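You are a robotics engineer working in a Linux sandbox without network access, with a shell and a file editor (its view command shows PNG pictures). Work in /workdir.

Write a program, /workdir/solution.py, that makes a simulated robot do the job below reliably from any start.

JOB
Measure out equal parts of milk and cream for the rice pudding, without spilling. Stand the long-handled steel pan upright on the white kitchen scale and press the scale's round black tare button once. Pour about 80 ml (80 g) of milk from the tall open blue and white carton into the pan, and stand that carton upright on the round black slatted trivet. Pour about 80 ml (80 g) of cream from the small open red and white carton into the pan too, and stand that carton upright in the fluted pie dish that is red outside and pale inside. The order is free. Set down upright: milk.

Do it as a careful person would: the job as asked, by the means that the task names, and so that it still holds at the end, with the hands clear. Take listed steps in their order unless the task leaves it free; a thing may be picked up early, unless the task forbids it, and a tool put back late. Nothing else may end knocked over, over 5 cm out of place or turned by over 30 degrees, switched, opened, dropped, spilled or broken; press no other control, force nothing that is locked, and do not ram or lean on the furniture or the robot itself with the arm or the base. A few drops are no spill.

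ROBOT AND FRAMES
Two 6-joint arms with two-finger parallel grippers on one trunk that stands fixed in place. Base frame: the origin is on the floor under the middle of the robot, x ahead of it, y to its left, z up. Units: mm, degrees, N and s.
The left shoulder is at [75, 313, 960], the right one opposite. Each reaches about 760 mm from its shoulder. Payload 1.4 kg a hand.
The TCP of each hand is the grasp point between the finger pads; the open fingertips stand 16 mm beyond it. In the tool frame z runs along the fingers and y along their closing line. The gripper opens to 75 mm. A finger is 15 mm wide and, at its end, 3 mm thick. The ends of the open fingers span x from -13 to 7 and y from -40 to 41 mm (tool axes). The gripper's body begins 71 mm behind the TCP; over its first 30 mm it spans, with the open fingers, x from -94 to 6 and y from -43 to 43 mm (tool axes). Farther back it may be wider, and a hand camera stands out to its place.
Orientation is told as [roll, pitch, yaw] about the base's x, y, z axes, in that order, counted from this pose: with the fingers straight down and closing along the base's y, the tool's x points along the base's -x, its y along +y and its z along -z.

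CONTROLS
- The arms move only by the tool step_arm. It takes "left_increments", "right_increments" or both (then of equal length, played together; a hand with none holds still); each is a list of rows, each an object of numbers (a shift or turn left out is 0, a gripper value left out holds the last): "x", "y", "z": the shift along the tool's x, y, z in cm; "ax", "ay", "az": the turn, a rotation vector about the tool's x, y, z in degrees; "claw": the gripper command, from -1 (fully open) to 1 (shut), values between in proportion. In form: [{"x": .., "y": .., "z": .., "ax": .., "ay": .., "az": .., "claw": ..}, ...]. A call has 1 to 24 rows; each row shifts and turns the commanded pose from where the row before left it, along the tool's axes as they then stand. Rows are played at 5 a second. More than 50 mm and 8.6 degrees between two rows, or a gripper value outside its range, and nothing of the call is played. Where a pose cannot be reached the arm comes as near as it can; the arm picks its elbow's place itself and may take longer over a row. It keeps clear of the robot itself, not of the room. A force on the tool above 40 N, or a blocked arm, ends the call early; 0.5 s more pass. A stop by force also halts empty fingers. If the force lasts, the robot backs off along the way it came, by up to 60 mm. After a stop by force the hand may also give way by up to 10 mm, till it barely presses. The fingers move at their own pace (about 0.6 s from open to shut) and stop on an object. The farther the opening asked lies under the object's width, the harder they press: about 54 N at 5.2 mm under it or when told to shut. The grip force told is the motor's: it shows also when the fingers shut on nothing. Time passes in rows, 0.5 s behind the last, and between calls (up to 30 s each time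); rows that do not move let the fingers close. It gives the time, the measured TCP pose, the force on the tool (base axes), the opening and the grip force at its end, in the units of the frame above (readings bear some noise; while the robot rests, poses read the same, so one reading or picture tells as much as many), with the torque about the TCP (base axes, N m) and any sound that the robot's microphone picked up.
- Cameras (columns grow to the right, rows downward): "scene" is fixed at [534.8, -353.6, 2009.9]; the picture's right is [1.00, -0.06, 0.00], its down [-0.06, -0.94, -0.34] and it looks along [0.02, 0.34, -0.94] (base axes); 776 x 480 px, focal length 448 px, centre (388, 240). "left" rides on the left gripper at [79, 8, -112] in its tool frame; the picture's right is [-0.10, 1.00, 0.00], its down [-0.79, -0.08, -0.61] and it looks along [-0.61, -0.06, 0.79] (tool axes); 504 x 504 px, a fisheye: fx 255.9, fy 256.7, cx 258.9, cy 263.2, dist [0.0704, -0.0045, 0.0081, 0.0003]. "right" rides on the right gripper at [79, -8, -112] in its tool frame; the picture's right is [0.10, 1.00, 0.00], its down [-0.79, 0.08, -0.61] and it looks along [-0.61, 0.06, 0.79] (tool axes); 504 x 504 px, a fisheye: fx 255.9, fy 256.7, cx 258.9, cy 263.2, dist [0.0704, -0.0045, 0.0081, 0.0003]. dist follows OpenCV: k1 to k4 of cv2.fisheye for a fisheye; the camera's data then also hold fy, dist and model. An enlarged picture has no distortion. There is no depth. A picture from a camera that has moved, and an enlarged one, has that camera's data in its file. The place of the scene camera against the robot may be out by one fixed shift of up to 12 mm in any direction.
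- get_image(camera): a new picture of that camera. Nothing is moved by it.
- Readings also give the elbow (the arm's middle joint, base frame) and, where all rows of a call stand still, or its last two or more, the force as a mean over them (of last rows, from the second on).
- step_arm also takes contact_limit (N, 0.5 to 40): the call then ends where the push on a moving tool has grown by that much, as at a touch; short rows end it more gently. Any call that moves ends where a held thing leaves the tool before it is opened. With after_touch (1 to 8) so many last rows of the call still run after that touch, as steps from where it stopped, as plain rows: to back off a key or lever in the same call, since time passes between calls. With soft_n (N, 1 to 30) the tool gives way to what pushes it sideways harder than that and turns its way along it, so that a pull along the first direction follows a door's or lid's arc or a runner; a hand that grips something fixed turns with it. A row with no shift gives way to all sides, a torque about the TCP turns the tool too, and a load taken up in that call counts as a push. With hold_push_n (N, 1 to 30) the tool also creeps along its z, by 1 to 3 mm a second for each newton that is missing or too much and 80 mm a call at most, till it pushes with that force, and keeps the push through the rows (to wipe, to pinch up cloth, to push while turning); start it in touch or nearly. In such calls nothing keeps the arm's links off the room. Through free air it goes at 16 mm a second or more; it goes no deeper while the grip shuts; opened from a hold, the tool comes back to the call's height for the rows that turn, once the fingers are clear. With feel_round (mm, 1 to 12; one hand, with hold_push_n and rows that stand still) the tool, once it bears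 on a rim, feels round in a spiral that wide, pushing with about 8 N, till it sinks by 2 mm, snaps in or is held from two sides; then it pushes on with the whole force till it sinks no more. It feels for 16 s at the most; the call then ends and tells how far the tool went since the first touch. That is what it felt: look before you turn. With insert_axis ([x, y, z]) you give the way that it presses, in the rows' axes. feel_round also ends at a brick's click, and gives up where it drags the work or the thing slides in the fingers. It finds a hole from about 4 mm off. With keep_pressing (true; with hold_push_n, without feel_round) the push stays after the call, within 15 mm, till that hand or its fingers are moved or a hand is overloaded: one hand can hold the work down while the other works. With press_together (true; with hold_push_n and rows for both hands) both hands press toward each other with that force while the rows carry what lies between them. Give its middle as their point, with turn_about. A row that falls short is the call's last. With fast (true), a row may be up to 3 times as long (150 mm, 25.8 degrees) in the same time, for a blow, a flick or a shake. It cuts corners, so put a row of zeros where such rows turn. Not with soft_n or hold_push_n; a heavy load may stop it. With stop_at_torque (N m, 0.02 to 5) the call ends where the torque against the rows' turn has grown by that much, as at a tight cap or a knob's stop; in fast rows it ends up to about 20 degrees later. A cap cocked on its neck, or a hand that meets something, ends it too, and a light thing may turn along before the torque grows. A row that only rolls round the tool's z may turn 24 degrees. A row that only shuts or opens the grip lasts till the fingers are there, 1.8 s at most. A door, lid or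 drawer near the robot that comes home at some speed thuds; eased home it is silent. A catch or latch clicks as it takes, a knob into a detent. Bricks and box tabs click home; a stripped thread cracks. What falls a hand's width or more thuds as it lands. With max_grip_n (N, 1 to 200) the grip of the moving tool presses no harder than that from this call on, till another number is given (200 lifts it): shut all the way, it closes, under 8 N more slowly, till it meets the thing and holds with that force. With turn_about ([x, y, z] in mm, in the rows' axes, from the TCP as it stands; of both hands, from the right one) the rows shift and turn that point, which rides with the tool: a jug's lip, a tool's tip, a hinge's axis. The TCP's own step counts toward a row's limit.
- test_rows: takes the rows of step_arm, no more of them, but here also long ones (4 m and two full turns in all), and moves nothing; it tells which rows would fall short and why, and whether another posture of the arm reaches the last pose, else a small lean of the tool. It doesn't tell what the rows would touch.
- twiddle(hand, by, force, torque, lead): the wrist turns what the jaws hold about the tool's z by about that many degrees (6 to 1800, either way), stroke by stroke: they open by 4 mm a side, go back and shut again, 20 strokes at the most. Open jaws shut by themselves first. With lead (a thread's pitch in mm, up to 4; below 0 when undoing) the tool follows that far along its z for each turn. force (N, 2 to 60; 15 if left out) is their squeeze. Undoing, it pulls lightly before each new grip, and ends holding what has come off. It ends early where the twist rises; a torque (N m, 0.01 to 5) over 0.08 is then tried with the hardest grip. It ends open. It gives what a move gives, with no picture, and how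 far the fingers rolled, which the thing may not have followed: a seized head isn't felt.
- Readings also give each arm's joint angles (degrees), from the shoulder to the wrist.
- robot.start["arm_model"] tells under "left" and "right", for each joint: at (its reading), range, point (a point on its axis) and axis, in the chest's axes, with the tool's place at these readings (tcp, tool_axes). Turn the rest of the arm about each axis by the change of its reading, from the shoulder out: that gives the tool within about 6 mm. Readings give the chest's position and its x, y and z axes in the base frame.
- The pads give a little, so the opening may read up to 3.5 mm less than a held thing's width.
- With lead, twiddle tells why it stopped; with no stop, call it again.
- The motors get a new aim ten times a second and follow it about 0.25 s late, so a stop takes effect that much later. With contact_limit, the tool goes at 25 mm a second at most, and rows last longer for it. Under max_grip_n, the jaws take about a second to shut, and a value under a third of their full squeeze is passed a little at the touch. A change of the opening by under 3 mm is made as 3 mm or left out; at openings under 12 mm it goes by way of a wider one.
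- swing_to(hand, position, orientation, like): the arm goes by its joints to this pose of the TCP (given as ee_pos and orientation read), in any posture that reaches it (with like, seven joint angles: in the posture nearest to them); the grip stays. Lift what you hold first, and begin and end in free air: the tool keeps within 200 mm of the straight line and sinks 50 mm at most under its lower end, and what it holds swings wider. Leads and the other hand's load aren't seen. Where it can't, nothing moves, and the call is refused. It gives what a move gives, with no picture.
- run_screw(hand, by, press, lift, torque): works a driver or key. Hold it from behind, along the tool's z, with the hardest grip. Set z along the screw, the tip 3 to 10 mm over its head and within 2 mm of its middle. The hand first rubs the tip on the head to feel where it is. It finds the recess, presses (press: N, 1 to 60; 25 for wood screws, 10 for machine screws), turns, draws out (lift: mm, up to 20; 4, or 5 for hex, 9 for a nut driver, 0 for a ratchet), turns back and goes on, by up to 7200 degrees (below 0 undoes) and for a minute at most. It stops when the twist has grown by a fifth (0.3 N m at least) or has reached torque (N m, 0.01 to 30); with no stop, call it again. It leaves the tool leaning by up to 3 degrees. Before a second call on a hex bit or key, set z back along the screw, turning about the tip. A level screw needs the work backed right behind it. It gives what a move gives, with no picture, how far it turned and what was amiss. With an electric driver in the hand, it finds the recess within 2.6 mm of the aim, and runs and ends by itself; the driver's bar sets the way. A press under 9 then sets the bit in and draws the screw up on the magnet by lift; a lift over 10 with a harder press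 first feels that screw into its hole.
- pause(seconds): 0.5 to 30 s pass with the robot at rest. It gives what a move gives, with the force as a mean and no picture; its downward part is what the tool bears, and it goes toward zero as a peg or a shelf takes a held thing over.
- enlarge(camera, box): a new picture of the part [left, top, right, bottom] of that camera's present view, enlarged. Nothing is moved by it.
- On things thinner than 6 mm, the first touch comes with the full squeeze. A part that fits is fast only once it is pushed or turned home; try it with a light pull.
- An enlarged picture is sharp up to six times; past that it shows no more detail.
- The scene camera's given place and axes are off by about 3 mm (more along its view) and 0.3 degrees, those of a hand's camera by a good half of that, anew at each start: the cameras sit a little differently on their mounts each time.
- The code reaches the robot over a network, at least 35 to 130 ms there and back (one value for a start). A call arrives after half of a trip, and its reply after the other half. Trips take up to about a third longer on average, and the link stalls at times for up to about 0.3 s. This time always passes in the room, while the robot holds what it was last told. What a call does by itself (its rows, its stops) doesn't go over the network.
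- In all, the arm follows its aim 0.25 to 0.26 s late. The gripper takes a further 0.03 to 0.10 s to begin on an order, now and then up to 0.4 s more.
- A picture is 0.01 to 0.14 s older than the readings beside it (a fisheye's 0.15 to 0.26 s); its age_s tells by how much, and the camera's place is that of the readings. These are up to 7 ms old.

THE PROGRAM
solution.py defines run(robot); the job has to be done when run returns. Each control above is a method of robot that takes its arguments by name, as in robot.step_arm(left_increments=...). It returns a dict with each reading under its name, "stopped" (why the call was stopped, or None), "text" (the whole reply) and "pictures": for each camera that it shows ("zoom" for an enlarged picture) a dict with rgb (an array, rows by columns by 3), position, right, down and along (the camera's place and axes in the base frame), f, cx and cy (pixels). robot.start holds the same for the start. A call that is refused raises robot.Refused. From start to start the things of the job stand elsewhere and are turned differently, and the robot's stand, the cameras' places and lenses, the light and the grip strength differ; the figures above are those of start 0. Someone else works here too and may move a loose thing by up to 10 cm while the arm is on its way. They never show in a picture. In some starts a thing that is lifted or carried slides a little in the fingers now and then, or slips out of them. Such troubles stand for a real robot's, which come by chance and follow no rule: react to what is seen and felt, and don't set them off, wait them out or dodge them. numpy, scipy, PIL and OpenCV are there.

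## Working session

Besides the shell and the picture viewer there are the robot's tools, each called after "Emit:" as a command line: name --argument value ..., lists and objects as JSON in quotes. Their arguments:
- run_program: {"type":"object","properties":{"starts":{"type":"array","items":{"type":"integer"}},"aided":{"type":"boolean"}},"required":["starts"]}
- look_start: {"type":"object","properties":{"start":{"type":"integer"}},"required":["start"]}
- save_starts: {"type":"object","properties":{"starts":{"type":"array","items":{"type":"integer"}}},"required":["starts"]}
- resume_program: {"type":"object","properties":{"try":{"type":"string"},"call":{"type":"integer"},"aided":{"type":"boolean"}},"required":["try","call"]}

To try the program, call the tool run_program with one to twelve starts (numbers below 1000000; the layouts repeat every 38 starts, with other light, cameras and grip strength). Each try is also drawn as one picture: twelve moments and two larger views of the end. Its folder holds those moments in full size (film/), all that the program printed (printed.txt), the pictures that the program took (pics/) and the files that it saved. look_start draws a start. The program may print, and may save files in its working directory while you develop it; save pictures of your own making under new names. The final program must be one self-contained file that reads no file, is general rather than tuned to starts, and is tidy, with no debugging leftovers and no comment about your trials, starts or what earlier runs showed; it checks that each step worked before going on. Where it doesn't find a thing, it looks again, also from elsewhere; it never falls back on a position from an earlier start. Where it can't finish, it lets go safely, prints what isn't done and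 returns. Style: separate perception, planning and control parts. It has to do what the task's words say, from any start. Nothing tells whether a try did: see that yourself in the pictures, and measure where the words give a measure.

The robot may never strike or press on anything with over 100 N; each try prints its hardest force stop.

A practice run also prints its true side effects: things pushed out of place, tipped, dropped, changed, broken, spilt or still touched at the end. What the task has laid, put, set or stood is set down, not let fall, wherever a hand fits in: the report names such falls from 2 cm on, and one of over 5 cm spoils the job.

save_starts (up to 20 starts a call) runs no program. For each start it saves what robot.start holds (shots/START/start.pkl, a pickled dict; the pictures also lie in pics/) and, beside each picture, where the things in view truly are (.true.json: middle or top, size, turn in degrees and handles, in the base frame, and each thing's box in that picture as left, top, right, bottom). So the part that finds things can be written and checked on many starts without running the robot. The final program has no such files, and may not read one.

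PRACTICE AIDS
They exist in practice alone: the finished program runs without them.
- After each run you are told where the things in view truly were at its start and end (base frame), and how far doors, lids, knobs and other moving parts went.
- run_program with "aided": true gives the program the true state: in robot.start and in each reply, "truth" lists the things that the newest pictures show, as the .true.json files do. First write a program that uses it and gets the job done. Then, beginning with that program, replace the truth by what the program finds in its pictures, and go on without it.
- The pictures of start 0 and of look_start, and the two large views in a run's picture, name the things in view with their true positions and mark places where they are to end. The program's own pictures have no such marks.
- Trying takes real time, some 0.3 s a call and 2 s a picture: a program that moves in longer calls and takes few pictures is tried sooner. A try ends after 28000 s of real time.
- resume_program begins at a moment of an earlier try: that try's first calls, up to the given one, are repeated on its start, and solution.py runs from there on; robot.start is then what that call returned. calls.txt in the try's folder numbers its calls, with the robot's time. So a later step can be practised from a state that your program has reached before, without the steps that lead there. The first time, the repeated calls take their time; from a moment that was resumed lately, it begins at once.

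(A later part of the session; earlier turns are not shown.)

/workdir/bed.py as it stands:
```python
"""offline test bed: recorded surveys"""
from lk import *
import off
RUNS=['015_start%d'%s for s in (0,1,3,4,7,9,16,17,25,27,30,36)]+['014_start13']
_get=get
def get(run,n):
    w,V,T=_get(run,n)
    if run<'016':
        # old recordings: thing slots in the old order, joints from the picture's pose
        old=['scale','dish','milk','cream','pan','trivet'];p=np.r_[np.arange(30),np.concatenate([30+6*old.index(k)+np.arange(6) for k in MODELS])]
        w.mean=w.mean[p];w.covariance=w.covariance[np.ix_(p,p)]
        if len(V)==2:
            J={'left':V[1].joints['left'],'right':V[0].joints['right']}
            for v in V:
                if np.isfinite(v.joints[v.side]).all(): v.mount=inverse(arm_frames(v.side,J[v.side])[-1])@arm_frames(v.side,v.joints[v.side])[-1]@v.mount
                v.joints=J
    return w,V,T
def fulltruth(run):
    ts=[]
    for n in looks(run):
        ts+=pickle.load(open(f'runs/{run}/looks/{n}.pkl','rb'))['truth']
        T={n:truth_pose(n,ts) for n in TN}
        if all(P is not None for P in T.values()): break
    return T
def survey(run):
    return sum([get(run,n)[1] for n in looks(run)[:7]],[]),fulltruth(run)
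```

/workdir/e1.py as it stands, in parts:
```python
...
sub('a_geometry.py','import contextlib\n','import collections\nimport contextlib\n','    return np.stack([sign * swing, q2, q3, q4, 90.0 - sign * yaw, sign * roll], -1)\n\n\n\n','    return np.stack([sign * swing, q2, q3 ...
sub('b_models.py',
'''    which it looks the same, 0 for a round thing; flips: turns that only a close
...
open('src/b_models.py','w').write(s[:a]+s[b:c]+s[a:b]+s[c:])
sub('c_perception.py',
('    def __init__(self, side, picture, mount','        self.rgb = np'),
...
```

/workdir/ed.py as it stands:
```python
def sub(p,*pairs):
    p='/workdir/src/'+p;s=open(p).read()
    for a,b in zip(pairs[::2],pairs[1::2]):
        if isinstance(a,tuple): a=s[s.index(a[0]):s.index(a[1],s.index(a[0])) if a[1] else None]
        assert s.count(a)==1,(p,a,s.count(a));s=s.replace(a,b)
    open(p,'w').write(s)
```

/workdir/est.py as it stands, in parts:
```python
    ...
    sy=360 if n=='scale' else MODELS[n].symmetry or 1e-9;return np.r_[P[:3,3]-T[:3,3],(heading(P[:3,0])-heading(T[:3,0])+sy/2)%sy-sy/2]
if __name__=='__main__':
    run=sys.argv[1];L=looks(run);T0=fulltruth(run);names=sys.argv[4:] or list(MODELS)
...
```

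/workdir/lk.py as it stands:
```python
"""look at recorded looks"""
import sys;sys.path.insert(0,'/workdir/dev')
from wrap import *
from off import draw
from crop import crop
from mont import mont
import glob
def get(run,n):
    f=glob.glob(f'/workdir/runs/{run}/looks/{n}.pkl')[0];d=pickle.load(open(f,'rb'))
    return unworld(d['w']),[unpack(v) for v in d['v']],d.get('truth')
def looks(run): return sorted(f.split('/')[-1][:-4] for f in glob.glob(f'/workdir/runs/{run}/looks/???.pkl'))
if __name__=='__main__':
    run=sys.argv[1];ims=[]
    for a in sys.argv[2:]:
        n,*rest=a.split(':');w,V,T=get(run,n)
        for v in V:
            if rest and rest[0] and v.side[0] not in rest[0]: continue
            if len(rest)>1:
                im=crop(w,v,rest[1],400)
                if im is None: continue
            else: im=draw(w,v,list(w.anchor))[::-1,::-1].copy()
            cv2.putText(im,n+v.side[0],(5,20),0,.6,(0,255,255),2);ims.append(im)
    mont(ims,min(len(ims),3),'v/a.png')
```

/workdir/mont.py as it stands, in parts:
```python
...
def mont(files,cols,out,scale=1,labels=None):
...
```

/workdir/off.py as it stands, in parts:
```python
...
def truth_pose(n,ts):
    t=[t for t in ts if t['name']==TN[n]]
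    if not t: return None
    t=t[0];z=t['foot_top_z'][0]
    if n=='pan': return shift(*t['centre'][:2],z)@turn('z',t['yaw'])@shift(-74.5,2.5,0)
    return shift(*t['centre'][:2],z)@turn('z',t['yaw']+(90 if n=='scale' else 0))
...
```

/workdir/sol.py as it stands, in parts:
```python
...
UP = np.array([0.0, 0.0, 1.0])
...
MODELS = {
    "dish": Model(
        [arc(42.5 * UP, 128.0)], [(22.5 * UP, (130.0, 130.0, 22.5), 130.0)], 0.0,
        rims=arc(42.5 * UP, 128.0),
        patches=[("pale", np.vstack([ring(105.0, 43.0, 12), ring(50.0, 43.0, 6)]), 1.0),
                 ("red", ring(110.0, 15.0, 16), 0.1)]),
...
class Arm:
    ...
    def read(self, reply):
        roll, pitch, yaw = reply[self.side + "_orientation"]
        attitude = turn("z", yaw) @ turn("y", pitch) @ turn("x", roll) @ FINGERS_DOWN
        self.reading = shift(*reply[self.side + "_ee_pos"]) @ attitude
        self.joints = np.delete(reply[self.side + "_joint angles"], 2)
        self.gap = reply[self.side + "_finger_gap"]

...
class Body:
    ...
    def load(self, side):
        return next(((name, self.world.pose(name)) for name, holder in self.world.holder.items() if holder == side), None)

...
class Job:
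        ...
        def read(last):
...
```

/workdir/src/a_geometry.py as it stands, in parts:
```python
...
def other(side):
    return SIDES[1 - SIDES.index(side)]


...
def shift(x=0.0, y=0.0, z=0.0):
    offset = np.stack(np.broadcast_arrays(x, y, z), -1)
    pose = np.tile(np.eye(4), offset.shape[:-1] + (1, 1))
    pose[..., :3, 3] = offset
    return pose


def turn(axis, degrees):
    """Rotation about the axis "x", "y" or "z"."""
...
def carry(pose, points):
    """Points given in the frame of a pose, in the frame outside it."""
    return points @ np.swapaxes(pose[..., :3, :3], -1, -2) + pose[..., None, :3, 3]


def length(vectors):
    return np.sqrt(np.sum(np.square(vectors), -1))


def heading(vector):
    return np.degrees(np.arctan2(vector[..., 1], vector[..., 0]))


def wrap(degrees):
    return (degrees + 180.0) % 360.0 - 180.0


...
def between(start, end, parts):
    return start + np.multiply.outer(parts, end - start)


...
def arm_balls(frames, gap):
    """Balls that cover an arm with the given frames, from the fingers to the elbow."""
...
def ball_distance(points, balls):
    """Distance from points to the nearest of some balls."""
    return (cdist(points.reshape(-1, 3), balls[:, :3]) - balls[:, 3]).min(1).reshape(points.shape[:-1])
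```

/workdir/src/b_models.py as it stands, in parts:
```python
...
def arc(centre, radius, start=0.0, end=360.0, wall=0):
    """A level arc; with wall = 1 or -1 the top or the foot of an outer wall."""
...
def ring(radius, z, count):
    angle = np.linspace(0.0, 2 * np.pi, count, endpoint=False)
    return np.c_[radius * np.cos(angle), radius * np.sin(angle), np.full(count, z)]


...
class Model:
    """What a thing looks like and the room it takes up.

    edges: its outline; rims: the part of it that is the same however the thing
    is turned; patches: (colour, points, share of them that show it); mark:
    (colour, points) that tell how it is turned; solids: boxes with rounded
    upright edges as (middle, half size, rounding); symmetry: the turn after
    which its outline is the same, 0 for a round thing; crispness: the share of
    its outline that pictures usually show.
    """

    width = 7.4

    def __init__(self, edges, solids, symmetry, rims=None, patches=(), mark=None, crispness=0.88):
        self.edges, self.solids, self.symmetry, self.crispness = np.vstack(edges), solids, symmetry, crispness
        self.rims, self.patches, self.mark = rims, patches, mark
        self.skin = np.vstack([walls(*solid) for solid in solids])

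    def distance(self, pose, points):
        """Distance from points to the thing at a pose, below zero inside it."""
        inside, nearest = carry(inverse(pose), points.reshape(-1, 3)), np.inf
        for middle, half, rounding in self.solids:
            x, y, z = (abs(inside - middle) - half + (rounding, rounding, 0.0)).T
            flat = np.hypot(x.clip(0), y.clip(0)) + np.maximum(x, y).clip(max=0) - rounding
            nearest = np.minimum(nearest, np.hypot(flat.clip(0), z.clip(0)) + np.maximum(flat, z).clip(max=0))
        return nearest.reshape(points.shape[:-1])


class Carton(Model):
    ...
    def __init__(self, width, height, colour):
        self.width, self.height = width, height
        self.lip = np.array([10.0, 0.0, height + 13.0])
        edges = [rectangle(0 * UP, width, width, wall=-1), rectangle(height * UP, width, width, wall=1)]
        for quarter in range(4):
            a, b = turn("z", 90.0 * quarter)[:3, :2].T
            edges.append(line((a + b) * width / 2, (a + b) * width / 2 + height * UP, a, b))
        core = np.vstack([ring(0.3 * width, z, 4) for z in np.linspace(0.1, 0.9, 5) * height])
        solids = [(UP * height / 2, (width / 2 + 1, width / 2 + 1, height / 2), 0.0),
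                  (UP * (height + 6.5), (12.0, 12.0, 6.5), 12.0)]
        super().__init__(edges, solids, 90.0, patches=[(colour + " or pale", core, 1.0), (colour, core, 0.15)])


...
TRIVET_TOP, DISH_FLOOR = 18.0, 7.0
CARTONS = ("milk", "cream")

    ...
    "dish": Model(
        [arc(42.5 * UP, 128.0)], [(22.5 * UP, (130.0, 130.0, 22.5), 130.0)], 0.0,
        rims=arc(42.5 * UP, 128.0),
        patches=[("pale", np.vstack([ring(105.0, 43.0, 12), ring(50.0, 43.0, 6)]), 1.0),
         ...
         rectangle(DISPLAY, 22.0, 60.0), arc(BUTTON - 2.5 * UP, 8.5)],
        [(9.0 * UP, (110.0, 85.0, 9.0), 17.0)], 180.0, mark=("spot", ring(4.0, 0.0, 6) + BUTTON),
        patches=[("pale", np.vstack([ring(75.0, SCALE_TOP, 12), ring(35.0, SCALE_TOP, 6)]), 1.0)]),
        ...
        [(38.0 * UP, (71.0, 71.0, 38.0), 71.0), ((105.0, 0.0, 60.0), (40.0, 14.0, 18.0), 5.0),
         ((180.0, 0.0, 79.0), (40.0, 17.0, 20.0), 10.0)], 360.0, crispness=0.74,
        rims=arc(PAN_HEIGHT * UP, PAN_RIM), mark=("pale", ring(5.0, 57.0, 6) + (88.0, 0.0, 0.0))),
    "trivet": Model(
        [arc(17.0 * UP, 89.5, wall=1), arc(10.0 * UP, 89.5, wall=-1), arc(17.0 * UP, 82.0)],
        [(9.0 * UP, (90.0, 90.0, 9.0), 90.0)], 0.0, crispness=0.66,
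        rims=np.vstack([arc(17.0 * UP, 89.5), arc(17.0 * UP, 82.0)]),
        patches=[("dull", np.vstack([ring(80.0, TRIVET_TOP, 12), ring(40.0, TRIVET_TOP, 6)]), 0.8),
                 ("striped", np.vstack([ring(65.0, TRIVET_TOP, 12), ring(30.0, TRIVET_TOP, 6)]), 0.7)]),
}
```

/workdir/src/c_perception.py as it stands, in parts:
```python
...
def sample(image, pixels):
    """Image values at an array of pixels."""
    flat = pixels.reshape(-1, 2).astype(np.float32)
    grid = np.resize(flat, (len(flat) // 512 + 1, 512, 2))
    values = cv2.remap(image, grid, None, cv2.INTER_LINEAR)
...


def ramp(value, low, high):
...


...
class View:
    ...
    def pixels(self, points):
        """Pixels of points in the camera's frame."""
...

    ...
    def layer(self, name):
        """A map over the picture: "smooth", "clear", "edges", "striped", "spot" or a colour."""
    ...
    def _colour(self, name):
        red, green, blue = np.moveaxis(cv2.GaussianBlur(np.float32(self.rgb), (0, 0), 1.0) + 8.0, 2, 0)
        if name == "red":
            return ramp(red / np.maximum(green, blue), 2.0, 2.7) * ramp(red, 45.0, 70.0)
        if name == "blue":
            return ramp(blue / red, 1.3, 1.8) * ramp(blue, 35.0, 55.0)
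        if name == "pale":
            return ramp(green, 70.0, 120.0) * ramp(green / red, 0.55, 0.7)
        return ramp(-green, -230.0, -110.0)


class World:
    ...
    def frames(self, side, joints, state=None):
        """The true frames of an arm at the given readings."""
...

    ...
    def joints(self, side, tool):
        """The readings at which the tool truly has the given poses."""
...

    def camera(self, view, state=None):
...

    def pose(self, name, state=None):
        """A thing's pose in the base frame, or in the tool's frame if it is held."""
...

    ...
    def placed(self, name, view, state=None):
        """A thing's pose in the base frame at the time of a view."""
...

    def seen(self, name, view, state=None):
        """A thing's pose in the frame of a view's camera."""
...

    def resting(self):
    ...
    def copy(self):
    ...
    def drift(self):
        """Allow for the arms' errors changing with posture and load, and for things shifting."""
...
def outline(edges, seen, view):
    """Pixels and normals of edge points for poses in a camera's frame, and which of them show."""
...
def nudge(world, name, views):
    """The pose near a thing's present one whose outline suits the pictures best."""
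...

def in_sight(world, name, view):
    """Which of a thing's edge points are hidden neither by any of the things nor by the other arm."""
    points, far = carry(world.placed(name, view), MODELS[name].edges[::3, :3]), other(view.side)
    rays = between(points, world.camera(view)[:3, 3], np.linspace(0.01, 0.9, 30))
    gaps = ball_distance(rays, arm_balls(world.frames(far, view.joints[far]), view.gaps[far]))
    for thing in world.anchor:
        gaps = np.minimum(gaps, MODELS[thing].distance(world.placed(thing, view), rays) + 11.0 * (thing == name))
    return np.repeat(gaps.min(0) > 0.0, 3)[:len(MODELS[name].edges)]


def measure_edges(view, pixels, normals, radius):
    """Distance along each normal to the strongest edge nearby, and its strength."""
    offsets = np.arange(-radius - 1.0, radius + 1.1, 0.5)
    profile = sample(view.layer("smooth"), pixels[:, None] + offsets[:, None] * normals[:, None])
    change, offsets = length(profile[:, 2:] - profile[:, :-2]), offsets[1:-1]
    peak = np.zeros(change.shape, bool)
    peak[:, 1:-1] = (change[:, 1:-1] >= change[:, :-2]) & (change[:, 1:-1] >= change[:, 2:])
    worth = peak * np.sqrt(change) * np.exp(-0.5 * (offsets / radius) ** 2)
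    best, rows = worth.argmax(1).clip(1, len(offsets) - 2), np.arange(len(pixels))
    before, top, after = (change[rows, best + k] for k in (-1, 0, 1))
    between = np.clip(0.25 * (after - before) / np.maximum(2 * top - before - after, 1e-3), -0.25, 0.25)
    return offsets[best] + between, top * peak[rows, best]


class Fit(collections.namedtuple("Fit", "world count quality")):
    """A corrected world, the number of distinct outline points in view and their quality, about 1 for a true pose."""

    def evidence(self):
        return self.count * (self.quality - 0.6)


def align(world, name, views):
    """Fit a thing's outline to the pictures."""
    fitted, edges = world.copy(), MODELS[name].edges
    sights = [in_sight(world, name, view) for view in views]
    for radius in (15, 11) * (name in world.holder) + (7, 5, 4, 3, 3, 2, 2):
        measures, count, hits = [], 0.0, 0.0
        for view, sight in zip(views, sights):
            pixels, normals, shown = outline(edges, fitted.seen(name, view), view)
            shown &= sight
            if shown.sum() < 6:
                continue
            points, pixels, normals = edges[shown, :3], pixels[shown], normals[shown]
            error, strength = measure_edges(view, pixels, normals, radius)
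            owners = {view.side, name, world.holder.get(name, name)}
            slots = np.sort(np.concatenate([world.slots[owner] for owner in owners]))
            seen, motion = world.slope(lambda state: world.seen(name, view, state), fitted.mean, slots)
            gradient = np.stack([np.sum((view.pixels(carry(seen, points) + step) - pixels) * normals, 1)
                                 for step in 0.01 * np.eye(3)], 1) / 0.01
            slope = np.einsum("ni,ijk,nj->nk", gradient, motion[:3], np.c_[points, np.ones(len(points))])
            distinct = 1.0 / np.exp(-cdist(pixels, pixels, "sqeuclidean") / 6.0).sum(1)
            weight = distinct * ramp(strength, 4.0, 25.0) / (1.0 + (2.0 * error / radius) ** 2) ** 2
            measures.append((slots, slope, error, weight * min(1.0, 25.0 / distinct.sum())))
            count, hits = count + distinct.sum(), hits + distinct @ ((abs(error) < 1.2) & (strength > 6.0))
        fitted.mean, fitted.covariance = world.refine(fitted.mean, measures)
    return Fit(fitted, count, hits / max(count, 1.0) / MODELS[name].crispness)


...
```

View /workdir/v/a.png

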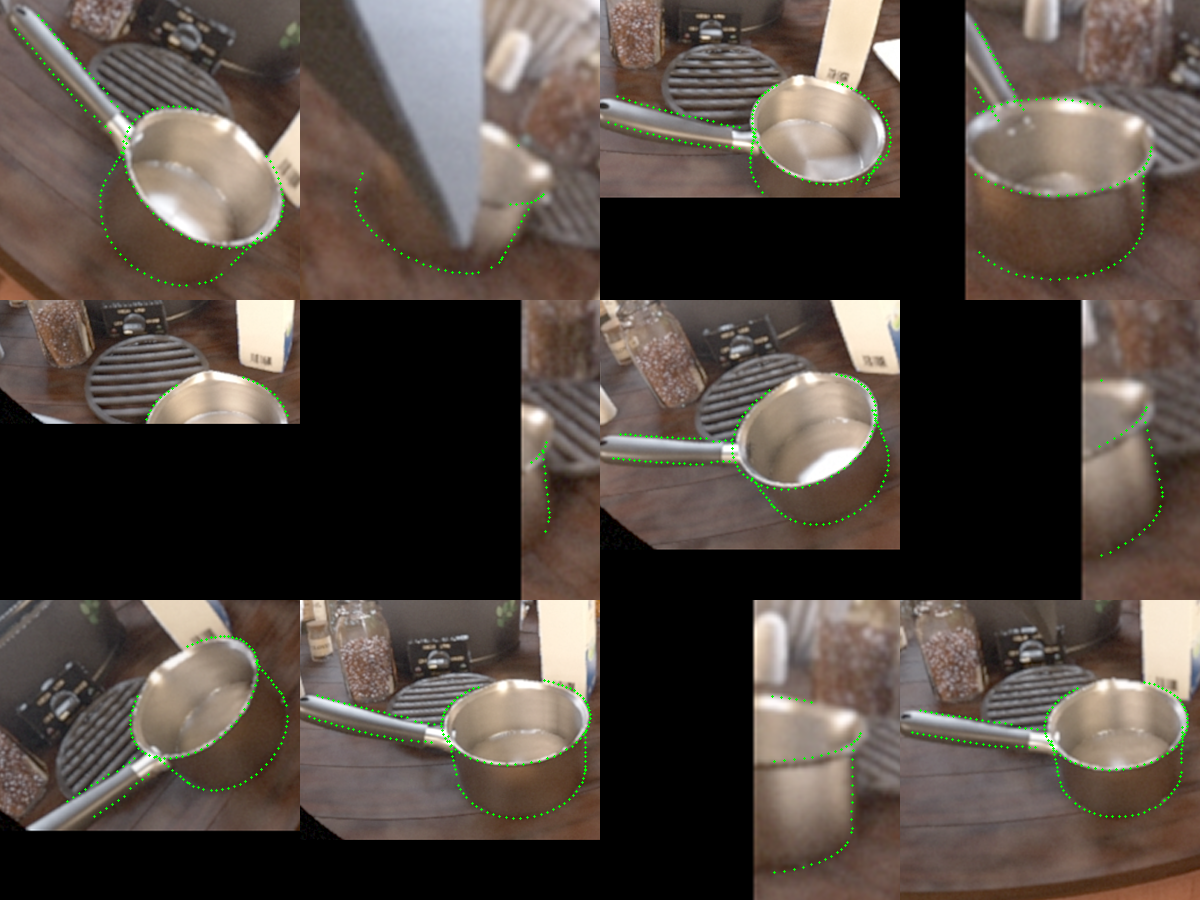

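```bash
cd /workdir && cat > t4.py <<'EOF'
from bed import *
cv2.setNumThreads(1)
def feats(w0,w,n,V):
    E=MODELS[n].edges;out=[]
    for v in V:
        p,nr,sh=outline(E,w.seen(n,v),v);sh&=in_sight(w0,n,v)
        if sh.sum()<6: continue
        p,nr=p[sh],nr[sh];e,s=measure_edges(v,p,nr,2);t=nr[:,::-1]*(1,-1);c=p+e[:,None]*nr;S=v.layer('smooth')
        tang=length(sample(S,c+.5*t)-sample(S,c-.5*t));f=sample(v.layer('edges'),c);x,y=nr.T
        out.append(np.c_[np.flatnonzero(sh),1/np.exp(-cdist(p,p,'sqeuclidean')/6).sum(1),e,s,tang,f[:,0]*(x*x-y*y)+f[:,1]*2*x*y,length(f)])
    return np.vstack(out) if out else np.zeros((0,7))
if __name__=='__main__':
  rng=np.random.default_rng(0);R=[]
  for run in RUNS[int(sys.argv[1])::2]:
    L=looks(run)[7:]
    for k in L[::max(1,len(L)//14)]:
        w,V,T=get(run,k);w.drift()
        for n in [n for n in MODELS if n in w.resting()]:
            P=truth_pose(n,T);Q=w.pose(n)
            f=align(w,n,V)
            if f.count<20 or P is None or length(P[:2,3]-Q[:2,3])>25 or (n in('pan','scale') and abs(wrap(heading(P[:3,0])-heading(Q[:3,0])))>7): continue
            R.append((run,k,n,'true',feats(w,f.world,n,V)))
            if f.quality>.68: w=f.world
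            a=rng.uniform(0,6.3);d=rng.uniform(30,100);u=w.copy();u.anchor[n]=shift(d*np.cos(a),d*np.sin(a))@u.anchor[n]@turn('z',rng.uniform(-20,20))
            R.append((run,k,n,'stale',feats(u,align(u,n,V).world,n,V)))
            u.put(n,nudge(u,n,V));g=align(u,n,V)
            if length(g.world.pose(n)[:2,3]-Q[:2,3])>15: R.append((run,k,n,'nudged',feats(u,g.world,n,V)))
  pickle.dump(R,open(f'v/roc{sys.argv[1]}.pkl','wb'))
EOF
(python t4.py 0 > o0.txt 2>&1 &) ; time python t4.py 1 > o1.txt 2>&1; sleep 40; cat o0.txt o1.txt; ls -la v/roc*
```

```text
-rw-r--r-- 1 agent agent 14863570 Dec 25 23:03 v/roc0.pkl
-rw-r--r-- 1 agent agent 12445242 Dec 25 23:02 v/roc1.pkl
real	2m20.890s
user	2m17.230s
sys	0m2.486s
```

```bash
cd /workdir && cat > t6.py <<'EOF'
from sol import *
import pickle
np.set_printoptions(precision=2,suppress=True,linewidth=200)
R=pickle.load(open('v/roc0.pkl','rb'))+pickle.load(open('v/roc1.pkl','rb'))
C={'now':lambda F:(abs(F[:,2])<1.2)&(F[:,3]>6),
 'tan.4':lambda F:(abs(F[:,2])<1.2)&(F[:,3]>6)&(F[:,4]<.4*F[:,3]),
 'tan.3s4':lambda F:(abs(F[:,2])<1.5)&(F[:,3]>4)&(F[:,4]<.3*F[:,3]),
 'dir.8':lambda F:(abs(F[:,2])<1.2)&(F[:,3]>6)&(F[:,5]>.8*F[:,6]),
 'dir.9s4':lambda F:(abs(F[:,2])<1.5)&(F[:,3]>4)&(F[:,5]>.9*F[:,6]),
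 'dir.9s3e2':lambda F:(abs(F[:,2])<2.1)&(F[:,3]>3)&(F[:,5]>.9*F[:,6]),
 'dir.95s3':lambda F:(abs(F[:,2])<1.5)&(F[:,3]>3)&(F[:,5]>.95*F[:,6])&(F[:,6]>.1),
}
if __name__=='__main__':
 for n in MODELS:
  print(n,[sum(r[2]==n and r[3]==k for r in R) for k in('true','stale','nudged')])
  for c,f in C.items():
    Q={k:np.array([r[4][:,1]@f(r[4])/r[4][:,1].sum() for r in R if r[2]==n and r[3]==k and r[4][:,1].sum()>20]) for k in('true','stale','nudged')};m=np.median(Q['true'])
    print('  %-10s med %.2f true'%(c,m),np.percentile(Q['true'],[2,5,15])/m,'stale',np.percentile(Q['stale'],[50,95,99])/m,'nudged',np.percentile(Q['nudged'],[50,95,99])/m)
EOF
python t6.py
```

```text
dish [225, 225, 189]
  now        med 0.98 true [0.79 0.84 0.92] stale [0.27 0.45 0.54] nudged [0.3  0.57 0.64]
  tan.4      med 0.92 true [0.6  0.72 0.88] stale [0.16 0.35 0.49] nudged [0.2  0.48 0.6 ]
  tan.3s4    med 0.85 true [0.59 0.7  0.89] stale [0.21 0.42 0.59] nudged [0.27 0.56 0.72]
  dir.8      med 0.95 true [0.58 0.7  0.84] stale [0.14 0.36 0.46] nudged [0.2  0.46 0.58]
  dir.9s4    med 0.91 true [0.52 0.64 0.81] stale [0.18 0.38 0.52] nudged [0.22 0.54 0.65]
  dir.9s3e2  med 0.92 true [0.56 0.69 0.82] stale [0.25 0.47 0.6 ] nudged [0.31 0.64 0.74]
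  dir.95s3   med 0.80 true [0.44 0.58 0.8 ] stale [0.13 0.37 0.5 ] nudged [0.18 0.53 0.67]
milk [173, 173, 171]
  now        med 0.90 true [0.51 0.78 0.92] stale [0.32 0.6  0.71] nudged [0.54 0.83 0.92]
  tan.4      med 0.83 true [0.52 0.67 0.86] stale [0.16 0.46 0.58] nudged [0.45 0.77 0.92]
  tan.3s4    med 0.80 true [0.55 0.68 0.89] stale [0.19 0.51 0.69] nudged [0.47 0.78 0.97]
  dir.8      med 0.81 true [0.49 0.64 0.86] stale [0.13 0.45 0.57] nudged [0.43 0.76 0.89]
  dir.9s4    med 0.78 true [0.49 0.64 0.88] stale [0.16 0.47 0.61] nudged [0.44 0.74 0.94]
  dir.9s3e2  med 0.80 true [0.55 0.7  0.88] stale [0.2  0.55 0.65] nudged [0.47 0.76 0.92]
  dir.95s3   med 0.71 true [0.49 0.59 0.85] stale [0.13 0.45 0.62] nudged [0.42 0.78 0.94]
cream [180, 180, 176]
  now        med 0.87 true [0.76 0.8  0.9 ] stale [0.24 0.41 0.5 ] nudged [0.42 0.62 0.73]
  tan.4      med 0.79 true [0.63 0.72 0.84] stale [0.1  0.27 0.4 ] nudged [0.32 0.5  0.62]
  tan.3s4    med 0.77 true [0.6  0.71 0.85] stale [0.12 0.3  0.49] nudged [0.35 0.53 0.67]
  dir.8      med 0.77 true [0.57 0.71 0.83] stale [0.07 0.25 0.39] nudged [0.32 0.48 0.61]
  dir.9s4    med 0.73 true [0.53 0.68 0.86] stale [0.09 0.28 0.45] nudged [0.33 0.51 0.63]
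  dir.9s3e2  med 0.77 true [0.58 0.69 0.87] stale [0.13 0.34 0.46] nudged [0.35 0.53 0.66]
  dir.95s3   med 0.64 true [0.4  0.63 0.85] stale [0.07 0.28 0.4 ] nudged [0.32 0.53 0.67]
scale [192, 192, 187]
  now        med 0.93 true [0.82 0.86 0.91] stale [0.18 0.34 0.39] nudged [0.35 0.61 0.67]
  tan.4      med 0.90 true [0.79 0.84 0.91] stale [0.1  0.24 0.29] nudged [0.27 0.56 0.62]
  tan.3s4    med 0.90 true [0.82 0.86 0.92] stale [0.13 0.29 0.35] nudged [0.29 0.57 0.66]
  dir.8      med 0.88 true [0.76 0.83 0.91] stale [0.09 0.22 0.29] nudged [0.25 0.55 0.63]
  dir.9s4    med 0.86 true [0.78 0.87 0.93] stale [0.11 0.26 0.36] nudged [0.26 0.57 0.66]
  dir.9s3e2  med 0.88 true [0.79 0.89 0.94] stale [0.17 0.36 0.44] nudged [0.31 0.6  0.71]
  dir.95s3   med 0.81 true [0.79 0.87 0.92] stale [0.07 0.23 0.35] nudged [0.22 0.54 0.66]
pan [110, 110, 110]
  now        med 0.76 true [0.72 0.76 0.86] stale [0.33 0.49 0.56] nudged [0.42 0.59 0.68]
  tan.4      med 0.65 true [0.67 0.7  0.83] stale [0.17 0.28 0.34] nudged [0.27 0.48 0.59]
  tan.3s4    med 0.64 true [0.74 0.78 0.85] stale [0.19 0.32 0.4 ] nudged [0.29 0.53 0.59]
  dir.8      med 0.60 true [0.67 0.71 0.84] stale [0.15 0.26 0.3 ] nudged [0.25 0.46 0.57]
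  dir.9s4    med 0.56 true [0.73 0.78 0.86] stale [0.16 0.29 0.35] nudged [0.25 0.47 0.56]
  dir.9s3e2  med 0.62 true [0.8  0.84 0.88] stale [0.21 0.35 0.39] nudged [0.31 0.53 0.58]
  dir.95s3   med 0.46 true [0.71 0.77 0.86] stale [0.13 0.27 0.31] nudged [0.23 0.42 0.55]
trivet [171, 171, 162]
  now        med 0.66 true [0.44 0.66 0.86] stale [0.66 0.98 1.07] nudged [0.69 1.05 1.12]
  tan.4      med 0.49 true [0.4  0.57 0.81] stale [0.4  0.74 0.8 ] nudged [0.49 0.88 1.09]
  tan.3s4    med 0.51 true [0.44 0.6  0.82] stale [0.38 0.7  0.78] nudged [0.45 0.86 1.03]
  dir.8      med 0.45 true [0.34 0.51 0.78] stale [0.34 0.74 0.79] nudged [0.45 0.88 1.08]
  dir.9s4    med 0.44 true [0.3  0.56 0.78] stale [0.33 0.7  0.76] nudged [0.41 0.84 1.07]
  dir.9s3e2  med 0.52 true [0.37 0.57 0.73] stale [0.38 0.73 0.79] nudged [0.43 0.83 1.05]
  dir.95s3   med 0.37 true [0.23 0.4  0.73] stale [0.26 0.59 0.72] nudged [0.32 0.75 1.01]
```

```bash
cd /workdir && cat > t7.py <<'EOF'
from bed import *
cv2.setNumThreads(1)
def vis(world,name,view,pts):
    points, far = carry(world.placed(name, view), pts), other(view.side)
    rays = between(points, world.camera(view)[:3, 3], np.linspace(0.01, 0.9, 30))
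    gaps = ball_distance(rays, arm_balls(world.frames(far, view.joints[far]), view.gaps[far]))
    for thing in world.anchor:
        gaps = np.minimum(gaps, MODELS[thing].distance(world.placed(thing, view), rays) + 11.0 * (thing == name))
    return gaps.min(0)>0
ims=[]
for run in RUNS[:12]:
    L=looks(run)[7:];c=0
    for k in L[2::max(1,len(L)//5)]:
        w,V,T=get(run,k)
        if 'trivet' not in w.anchor or c>0: continue
        for v in V:
            p,_,sh=outline(MODELS['trivet'].edges,w.seen('trivet',v),v)
            if (sh&in_sight(w,'trivet',v)).sum()<60 or c>0: continue
            cc=(p.min(0)+p.max(0))/2;size=200;kk=size/(np.ptp(p,axis=0).max()*1.7);M=np.array([[kk,0,size/2-kk*cc[0]],[0,kk,size/2-kk*cc[1]]])
            S=v.layer('smooth').mean(2);lap=abs(cv2.GaussianBlur(S,(0,0),.6)-cv2.GaussianBlur(S,(0,0),1.8));B=cv2.morphologyEx(cv2.GaussianBlur(lap,(0,0),1.2),cv2.MORPH_OPEN,np.ones((7,7)))
            for I in((255*(v.rgb[...,::-1]/255)**.6),np.dstack([v.layer('striped')*255]*3),np.dstack([B*60]*3)):
                im=cv2.warpAffine(I.clip(0,255).astype('uint8'),M,(size,size),flags=cv2.INTER_CUBIC)
                for u in ((p[sh]-cc)*kk+size/2)[:90:2]: cv2.circle(im,(int(u[0]),int(u[1])),0,(0,255,0),-1)
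                ims.append(im[::-1,::-1].copy())
            c+=1
mont(ims,6,'v/a.png')
EOF
python t7.py
```

```text
(no output)
```

View /workdir/v/a.png

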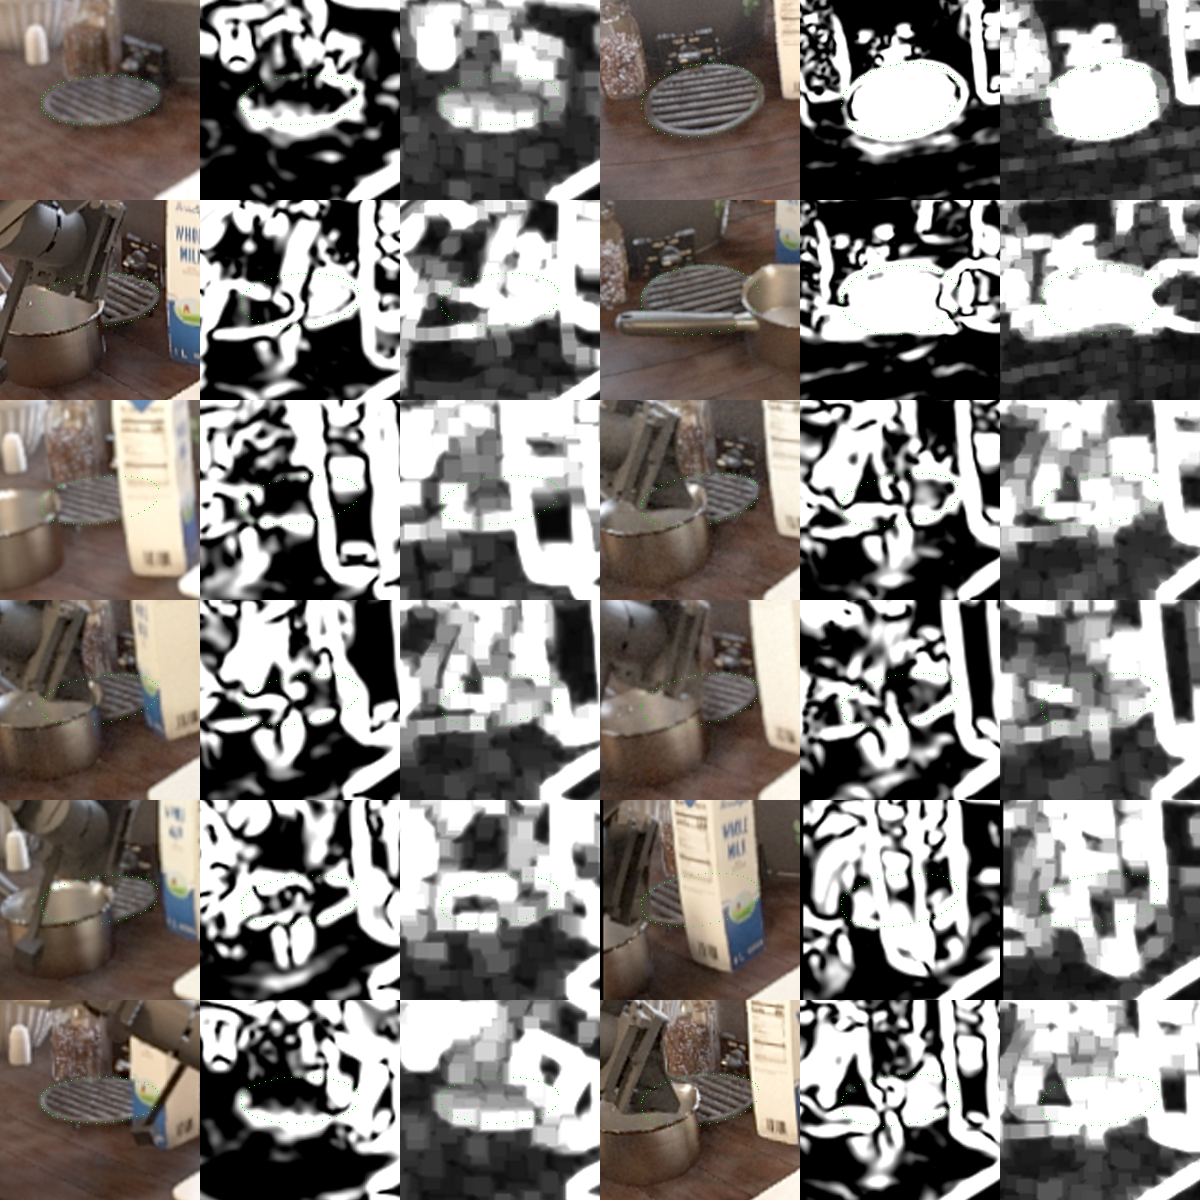

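```bash
cd /workdir && cat > t7b.py <<'EOF'
from bed import *
exec(open('t7.py').read().split('ims=[]')[0])
I=np.vstack([ring(r,18,int(r/4)) for r in(20,45,70)]);O=ring(120,0,24);O=O[O[:,0]<30]
for run in RUNS:
    L=looks(run);A={'left':[[],[]],'right':[[],[]]}
    for k in L[7::max(1,len(L)//8)]:
        w,V,T=get(run,k)
        if 'trivet' not in w.anchor: continue
        for v in V:
            im=cv2.GaussianBlur(np.float32(v.rgb),(0,0),1.)+8
            for j,P in enumerate((I,O)):
                p=v.pixels(carry(w.seen('trivet',v),P));ok=vis(w,'trivet',v,P)&(sample(v.layer('clear'),p)>.5)
                A[v.side][j]+=list(sample(im,p)[ok])
    o=run[4:]
    for h in SIDES:
        for a in A[h]:
            a=np.array(a).reshape(-1,3)
            if len(a): o+=' | %.2f %.2f %.2f g%3.0f'%(*np.percentile(a[:,0]/a[:,1],[15,50,85]),np.median(a[:,1]))
    print(o)
EOF
python t7b.py
```

```text
start0 | 1.03 1.09 1.29 g 49 | 1.27 1.48 1.63 g 39 | 1.09 1.13 1.20 g 59 | 1.30 1.40 1.51 g 50
start1 | 1.03 1.08 1.12 g 51 | 1.29 1.48 1.69 g 35 | 1.13 1.16 1.19 g 46 | 1.24 1.43 1.49 g 39
start3 | 1.01 1.08 1.15 g 43 | 1.32 1.52 1.75 g 32 | 1.11 1.14 1.19 g 50 | 1.33 1.44 1.59 g 40
start4 | 1.05 1.09 1.17 g 60 | 1.35 1.47 1.59 g 38 | 1.12 1.15 1.23 g 54 | 1.26 1.49 1.65 g 42
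start7 | 0.99 1.02 1.08 g107 | 1.30 1.37 1.45 g 51 | 1.07 1.09 1.12 g 68 | 1.18 1.34 1.38 g 56
start9 | 1.02 1.04 1.07 g 63 | 1.24 1.40 1.65 g 43 | 1.06 1.10 1.15 g 50 | 1.24 1.34 1.41 g 46
start16 | 1.12 1.21 1.30 g 42 | 1.63 1.63 1.63 g 28 | 1.07 1.10 1.13 g 46 | 1.22 1.38 1.49 g 37
start17 | 1.09 1.13 1.17 g 63 | 1.29 1.47 1.74 g 44 | 1.10 1.13 1.18 g 50 | 1.19 1.39 1.51 g 44
start25 | 1.01 1.05 1.09 g 54 | 1.32 1.46 1.60 g 38 | 1.04 1.08 1.14 g 58 | 1.28 1.37 1.45 g 41
start27 | 0.99 1.03 1.08 g 49 | 1.09 1.16 1.39 g 40 | 1.12 1.16 1.18 g 46 | 1.15 1.21 1.45 g 46
start30 | 1.03 1.07 1.13 g 51 | 1.24 1.32 1.45 g 45 | 1.12 1.16 1.25 g 49 | 1.33 1.43 1.49 g 41
start36 | 1.02 1.05 1.13 g 63 | 1.31 1.45 1.64 g 30 | 1.12 1.17 1.22 g 37 | 1.26 1.42 1.55 g 37
start13 | 1.04 1.07 1.12 g 55 | 1.28 1.39 1.59 g 39 | 1.06 1.10 1.15 g 53 | 1.14 1.32 1.43 g 45
```

```bash
cd /workdir && cat > t9.py <<'EOF'
from t6 import *
f=lambda F:(abs(F[:,2])<1.3)&(F[:,3]>5)&(F[:,4]<.35*F[:,3]+.5)
def parts(n):
    E=MODELS[n].edges;r=length(E[:,:2])
    if n=='pan': return {'rim':(E[:,2]==72)&(r<71),'grip':E[:,0]>104,'neck':(E[:,0]>76)&(E[:,0]<104),'wall':(abs(E[:,5])>.9)&(r<70),'foot':(E[:,2]<=5)&(abs(E[:,5])<.1)}
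    if n=='trivet': return {'top':(E[:,2]==17)&(r>85),'low':E[:,2]==10,'inner':r<85}
    if n=='scale': return {'top':E[:,2]==16.5,'low':E[:,2]==12,'disp':E[:,2]==18,'btn':E[:,2]==18.5}
    return {'foot':E[:,2]==0,'top':E[:,2]==MODELS[n].height,'side':abs(E[:,5])>.9}
for n in('pan','trivet','scale','milk','cream'):
    for k,m in parts(n).items():
        o=''
        for kind in('true','stale','nudged'):
            S=[r[4][m[r[4][:,0].astype(int)]] for r in R if r[2]==n and r[3]==kind];F=np.vstack(S)
            if not len(F): continue
            q=[s[:,1]@f(s)/s[:,1].sum() for s in S if s[:,1].sum()>5] or [0]
            o+=' %s %.2f (n%.0f p10 %.2f)'%(kind,F[:,1]@f(F)/F[:,1].sum(),F[:,1].sum()/len(S),np.percentile(q,10))
            if kind=='true': o+=' err %.2f'%np.mean(F[F[:,3]>6,2])
        print(n,k,o)
EOF
python t9.py
```

```text
pan rim  true 0.68 (n62 p10 0.50) err 0.12 stale 0.14 (n56 p10 0.05) nudged 0.20 (n57 p10 0.10)
pan grip  true 0.53 (n23 p10 0.32) err -0.02 stale 0.16 (n23 p10 0.05) nudged 0.29 (n23 p10 0.12)
pan neck  true 0.27 (n5 p10 0.13) err -0.11 stale 0.11 (n5 p10 0.00) nudged 0.17 (n5 p10 0.00)
pan wall  true 0.55 (n19 p10 0.36) err 0.02 stale 0.08 (n18 p10 0.00) nudged 0.15 (n18 p10 0.00)
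pan foot  true 0.80 (n27 p10 0.43) err 0.09 stale 0.10 (n26 p10 0.00) nudged 0.15 (n26 p10 0.03)
trivet top  true 0.52 (n17 p10 0.28) err 0.42 stale 0.19 (n16 p10 0.07) nudged 0.21 (n16 p10 0.08)
trivet low  true 0.69 (n21 p10 0.42) err 0.20 stale 0.24 (n20 p10 0.06) nudged 0.27 (n21 p10 0.08)
trivet inner  true 0.39 (n34 p10 0.20) err -0.13 stale 0.23 (n32 p10 0.09) nudged 0.27 (n32 p10 0.10)
scale top  true 0.96 (n33 p10 0.87) err -0.03 stale 0.14 (n32 p10 0.00) nudged 0.30 (n32 p10 0.06)
scale low  true 0.96 (n52 p10 0.88) err 0.07 stale 0.13 (n42 p10 0.01) nudged 0.32 (n44 p10 0.10)
scale disp  true 0.69 (n24 p10 0.45) err 0.12 stale 0.12 (n18 p10 0.00) nudged 0.20 (n18 p10 0.00)
scale btn  true 0.75 (n9 p10 0.42) err -0.24 stale 0.09 (n7 p10 0.00) nudged 0.14 (n7 p10 0.00)
milk foot  true 0.71 (n14 p10 0.48) err -0.05 stale 0.15 (n14 p10 0.00) nudged 0.20 (n14 p10 0.03)
milk top  true 0.60 (n10 p10 0.36) err -0.12 stale 0.27 (n11 p10 0.05) nudged 0.29 (n11 p10 0.07)
milk side  true 0.86 (n64 p10 0.73) err -0.00 stale 0.15 (n62 p10 0.04) nudged 0.44 (n63 p10 0.18)
cream foot  true 0.80 (n14 p10 0.66) err -0.07 stale 0.09 (n14 p10 0.00) nudged 0.14 (n14 p10 0.00)
cream top  true 0.61 (n16 p10 0.29) err -0.18 stale 0.09 (n16 p10 0.00) nudged 0.14 (n16 p10 0.00)
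cream side  true 0.83 (n41 p10 0.71) err 0.02 stale 0.10 (n40 p10 0.01) nudged 0.35 (n40 p10 0.20)
```

```bash
cd /workdir && cat > e2.py <<'EOF'
from ed import sub
sub('b_models.py',
('    edges: its outline;','    """\n\n    width'),
'''    edges: its outline; solids: boxes with rounded upright edges as (middle, half
    size, rounding); symmetry: the turn after which its outline is the same, 0 for
    a round thing; crispness: the share of its outline that pictures usually show;
    rims: the part of it that is the same however the thing is turned; patches:
    (colour, points, share of them that show it); mark: (colour, points) that tell
    how it is turned; face: (colour, points) that bear out a faint outline.
''',
('    def __init__(self, edges, solids, symmetry,','        self.skin ='),
'''    def __init__(self, edges, solids, symmetry, crispness, rims=None, patches=(), mark=None, face=None):
        self.edges, self.solids, self.symmetry, self.crispness = np.vstack(edges), solids, symmetry, crispness
        self.rims, self.patches, self.mark, self.face = rims, patches, mark, face
''',
'solids, 90.0, patches','solids, 90.0, 0.8, patches',
'''130.0)], 0.0,
        rims=arc''','''130.0)], 0.0, 0.92,
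        rims=arc''',
'180.0, mark=','180.0, 0.9, mark=',
'360.0, crispness=0.74,','360.0, 0.66,',
('    "trivet": Model(',''),
'''    "trivet": Model(
        [arc(17.0 * UP, 89.5, wall=1), arc(10.0 * UP, 89.5, wall=-1)],
        [(9.0 * UP, (90.0, 90.0, 9.0), 90.0)], 0.0, 0.62,
        rims=arc(17.0 * UP, 89.5), patches=[("grey", SLATS, 0.9), ("striped", SLATS, 0.6)], face=("grey", SLATS)),
}
''',
'CARTONS = (','SLATS = np.vstack([ring(radius, TRIVET_TOP, int(radius / 4)) for radius in (25.0, 52.0, 76.0)])\nCARTONS = (')
sub('c_perception.py',
'        return ramp(-green, -230.0, -110.0)','        return ramp(-red / green, -1.4, -1.22) * ramp(-green, -220.0, -140.0)',
('def in_sight(','def measure_edges('),
'''def in_sight(world, name, view, points):
    """Which points of a thing are hidden neither by any of the things nor by the other arm."""
    far = other(view.side)
    rays = between(carry(world.placed(name, view), points), world.camera(view)[:3, 3], np.linspace(0.01, 0.9, 30))
    gaps = ball_distance(rays, arm_balls(world.frames(far, view.joints[far]), view.gaps[far]))
    for thing in world.anchor:
        gaps = np.minimum(gaps, MODELS[thing].distance(world.placed(thing, view), rays) + 11.0 * (thing == name))
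    return gaps.min(0) > 0.0


def face_score(world, name, views):
    """How far the part of a thing's face that is in sight shows its colour."""
    (colour, points), values = MODELS[name].face, [0.9] * 4
    for view in views:
        pixels = view.pixels(carry(world.seen(name, view), points))
        shown = in_sight(world, name, view, points) & (sample(view.layer("clear"), pixels) > 0.5)
        values += list(sample(view.layer(colour), pixels)[shown])
    return min(np.mean(values) / 0.9, 1.0)


''',
('def measure_edges(','class Fit('),
'''def measure_edges(view, pixels, normals, radius):
    """Distance along each normal to the strongest edge nearby that lies square to it, and its strength."""
    offsets, aside = np.arange(-radius - 1.0, radius + 1.1, 0.5), normals[:, None, ::-1] * (0.5, -0.5)
    track = pixels[:, None] + offsets[:, None] * normals[:, None]
    left, profile, right = (sample(view.layer("smooth"), track + side * aside) for side in (-1, 0, 1))
    change, offsets = length(profile[:, 2:] - profile[:, :-2]), offsets[1:-1]
    peak = length(right - left)[:, 1:-1] < 0.35 * change + 0.5
    peak[:, 1:-1] &= (change[:, 1:-1] >= change[:, :-2]) & (change[:, 1:-1] >= change[:, 2:])
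    peak[:, [0, -1]] = False
    worth = peak * np.sqrt(change) * np.exp(-0.5 * (offsets / radius) ** 2)
    best, rows = worth.argmax(1).clip(1, len(offsets) - 2), np.arange(len(pixels))
    before, top, after = (change[rows, best + k] for k in (-1, 0, 1))
    fraction = np.clip(0.25 * (after - before) / np.maximum(2 * top - before - after, 1e-3), -0.25, 0.25)
    return offsets[best] + fraction, top * peak[rows, best]


'''.replace('track','spots'),
'''    fitted, edges = world.copy(), MODELS[name].edges
    sights = [in_sight(world, name, view) for view in views]''',
'''    model, fitted, edges = MODELS[name], world.copy(), MODELS[name].edges
    sights = [np.repeat(in_sight(world, name, view, edges[::3, :3]), 3)[:len(edges)] for view in views]''',
'(abs(error) < 1.2) & (strength > 6.0)','(abs(error) < 1.3) & (strength > 5.0)',
'    return Fit(fitted, count, hits / max(count, 1.0) / MODELS[name].crispness)',
'''    quality = hits / max(count, 1.0) / model.crispness
    return Fit(fitted, count, quality * face_score(fitted, name, views) if model.face else quality)''',
)
EOF
python e2.py && ./build.sh && (python t2.py 0 > o0.txt 2>&1 &) ; python t2.py 1 > o1.txt 2>&1; sleep 35; cat o0.txt o1.txt
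```

```text
015_start0  dis 102 mil 94 cre 95 sca 100/94 pan!! 67 tri 86 t 9 18 scale yaw -0 
      frame [-10.   -5.9] -0.1 | dish -0.4,0.2 milk 2.1,-1.2,-0.0d cream -0.2,2.8,-1.0d scale 0.6,0.5,-0.4d trivet -2.1,-2.3
015_start3  dis 95 mil 106 cre 112 sca 104/103 pan 93 tri 129 t 7 15 scale yaw -0 
      frame [-9.9 -5.9] -0.3 | dish 0.6,-1.1 milk 0.9,-0.2,0.3d cream -0.4,0.3,-1.9d scale -0.4,0.0,-0.2d pan 0.1,0.1,-1.8d trivet -0.8,0.9
015_start7  dis 94 mil 99/99 cre 90 sca 83 pan 108 tri 108 t 8 14 scale yaw -0 
      frame [-5.4  1.5] -0.1 | dish -0.5,1.5 milk 0.4,-0.5,-0.7d cream 0.4,0.1,-0.8d scale -0.6,0.2,-0.1d pan 0.3,-0.9,-2.3d trivet 0.0,-0.4
015_start16  dis 92 mil 99/55 cre 105 sca 105/105 pan 87 tri 118 t 9 15 scale yaw 0 
      frame [-2.2  7.7] 0.5 | dish 0.1,-0.5 milk 1.2,-0.3,0.1d cream 0.0,-0.2,-0.5d scale -0.4,0.9,-0.2d pan -0.8,0.5,-1.8d trivet -0.2,-0.3
015_start25  dis 100 mil 100 cre 96/95 sca 100/100 pan 94 tri 118 t 7 15 scale yaw -0 
      frame [-17.8   1.6] -0.1 | dish -1.3,-0.5 milk 1.2,0.6,2.5d cream 1.3,-0.5,-0.8d scale -0.2,0.3,-0.2d pan 0.5,0.4,-3.3d trivet -1.6,-0.4
015_start30  dis 100 mil 89 cre 103 sca 99 pan 95 tri 118 t 9 14 scale yaw -0 
      frame [15.4 -2.9] -0.2 | dish 0.1,-1.1 milk 2.6,-0.1,0.9d cream -0.5,-0.1,-0.5d scale -0.3,-0.2,-0.1d pan -0.1,0.3,-2.9d trivet -1.8,1.2
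014_start13  dis 87 mil 105/105 cre 102/102 sca 103/103 pan 93 tri 121 t 3 16 scale yaw 0 
      frame [-9.6  7.3] 0.2 | dish -0.7,0.1 milk 0.5,-0.0,-0.9d cream 0.7,-1.4,-1.3d scale -0.5,-0.2,0.1d pan 0.1,0.2,-1.9d trivet -0.1,1.4
015_start1  dis 99 mil 97 cre 90 sca 102/102 pan 78 tri 119/66 t 9 17 scale yaw -0 
      frame [-6.5  0.4] -0.0 | dish -1.0,1.2 milk 0.9,-0.6,0.6d cream 1.0,0.6,0.1d scale -0.5,0.5,-0.1d pan 0.4,-0.8,-2.9d trivet -0.9,-1.0
015_start4  dis 95/78 mil 96/95 cre 108 sca 104/104 pan 91 tri 132 t 7 16 scale yaw -0 
      frame [-7.6 -0.6] 0.1 | dish -0.0,-0.6 milk 0.3,-0.3,-0.6d cream 0.5,-0.0,-0.1d scale -0.4,0.2,-0.3d pan -0.2,0.5,-4.2d trivet -0.1,0.2
015_start9  dis 102 mil 104 cre 98 sca 103/103 pan 97 tri 122 t 8 15 scale yaw -0 
      frame [-4.9 -0.8] -0.1 | dish -0.3,0.2 milk 0.6,-0.5,0.0d cream 0.2,1.1,1.3d scale -0.4,0.1,-0.0d pan 0.9,-0.8,-1.9d trivet -1.0,-0.0
015_start17  dis 102 mil 104/104 cre 99/78 sca 101/100 pan 96 tri 125 t 8 15 scale yaw 0 
      frame [-13.2   7.2] 0.4 | dish -1.0,0.7 milk 0.5,-0.4,-0.9d cream 0.7,0.1,0.7d scale -0.2,0.0,0.1d pan 0.6,-0.7,-3.1d trivet -0.6,0.3
015_start27  dis 92 mil 98 cre 99 sca 107/106 pan 91/56 tri 97 t 7 15 scale yaw -0 
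      frame [-9.6  0.5] -0.2 | dish 0.3,-0.8 milk 1.0,0.4,-1.0d cream 0.1,-0.5,0.8d scale -0.6,-0.0,-0.1d pan -0.2,0.9,-2.3d trivet -0.6,-0.0
015_start36  dis 95 mil 104 cre 96 sca 105/105 pan 93 tri 121 t 8 15 scale yaw 0 
      frame [-1.5  4.7] 0.4 | dish -0.4,0.6 milk -0.5,-0.7,-0.2d cream 1.0,0.2,-1.0d scale -0.6,0.4,0.0d pan -0.5,-0.5,-2.1d trivet 1.1,-0.0
```

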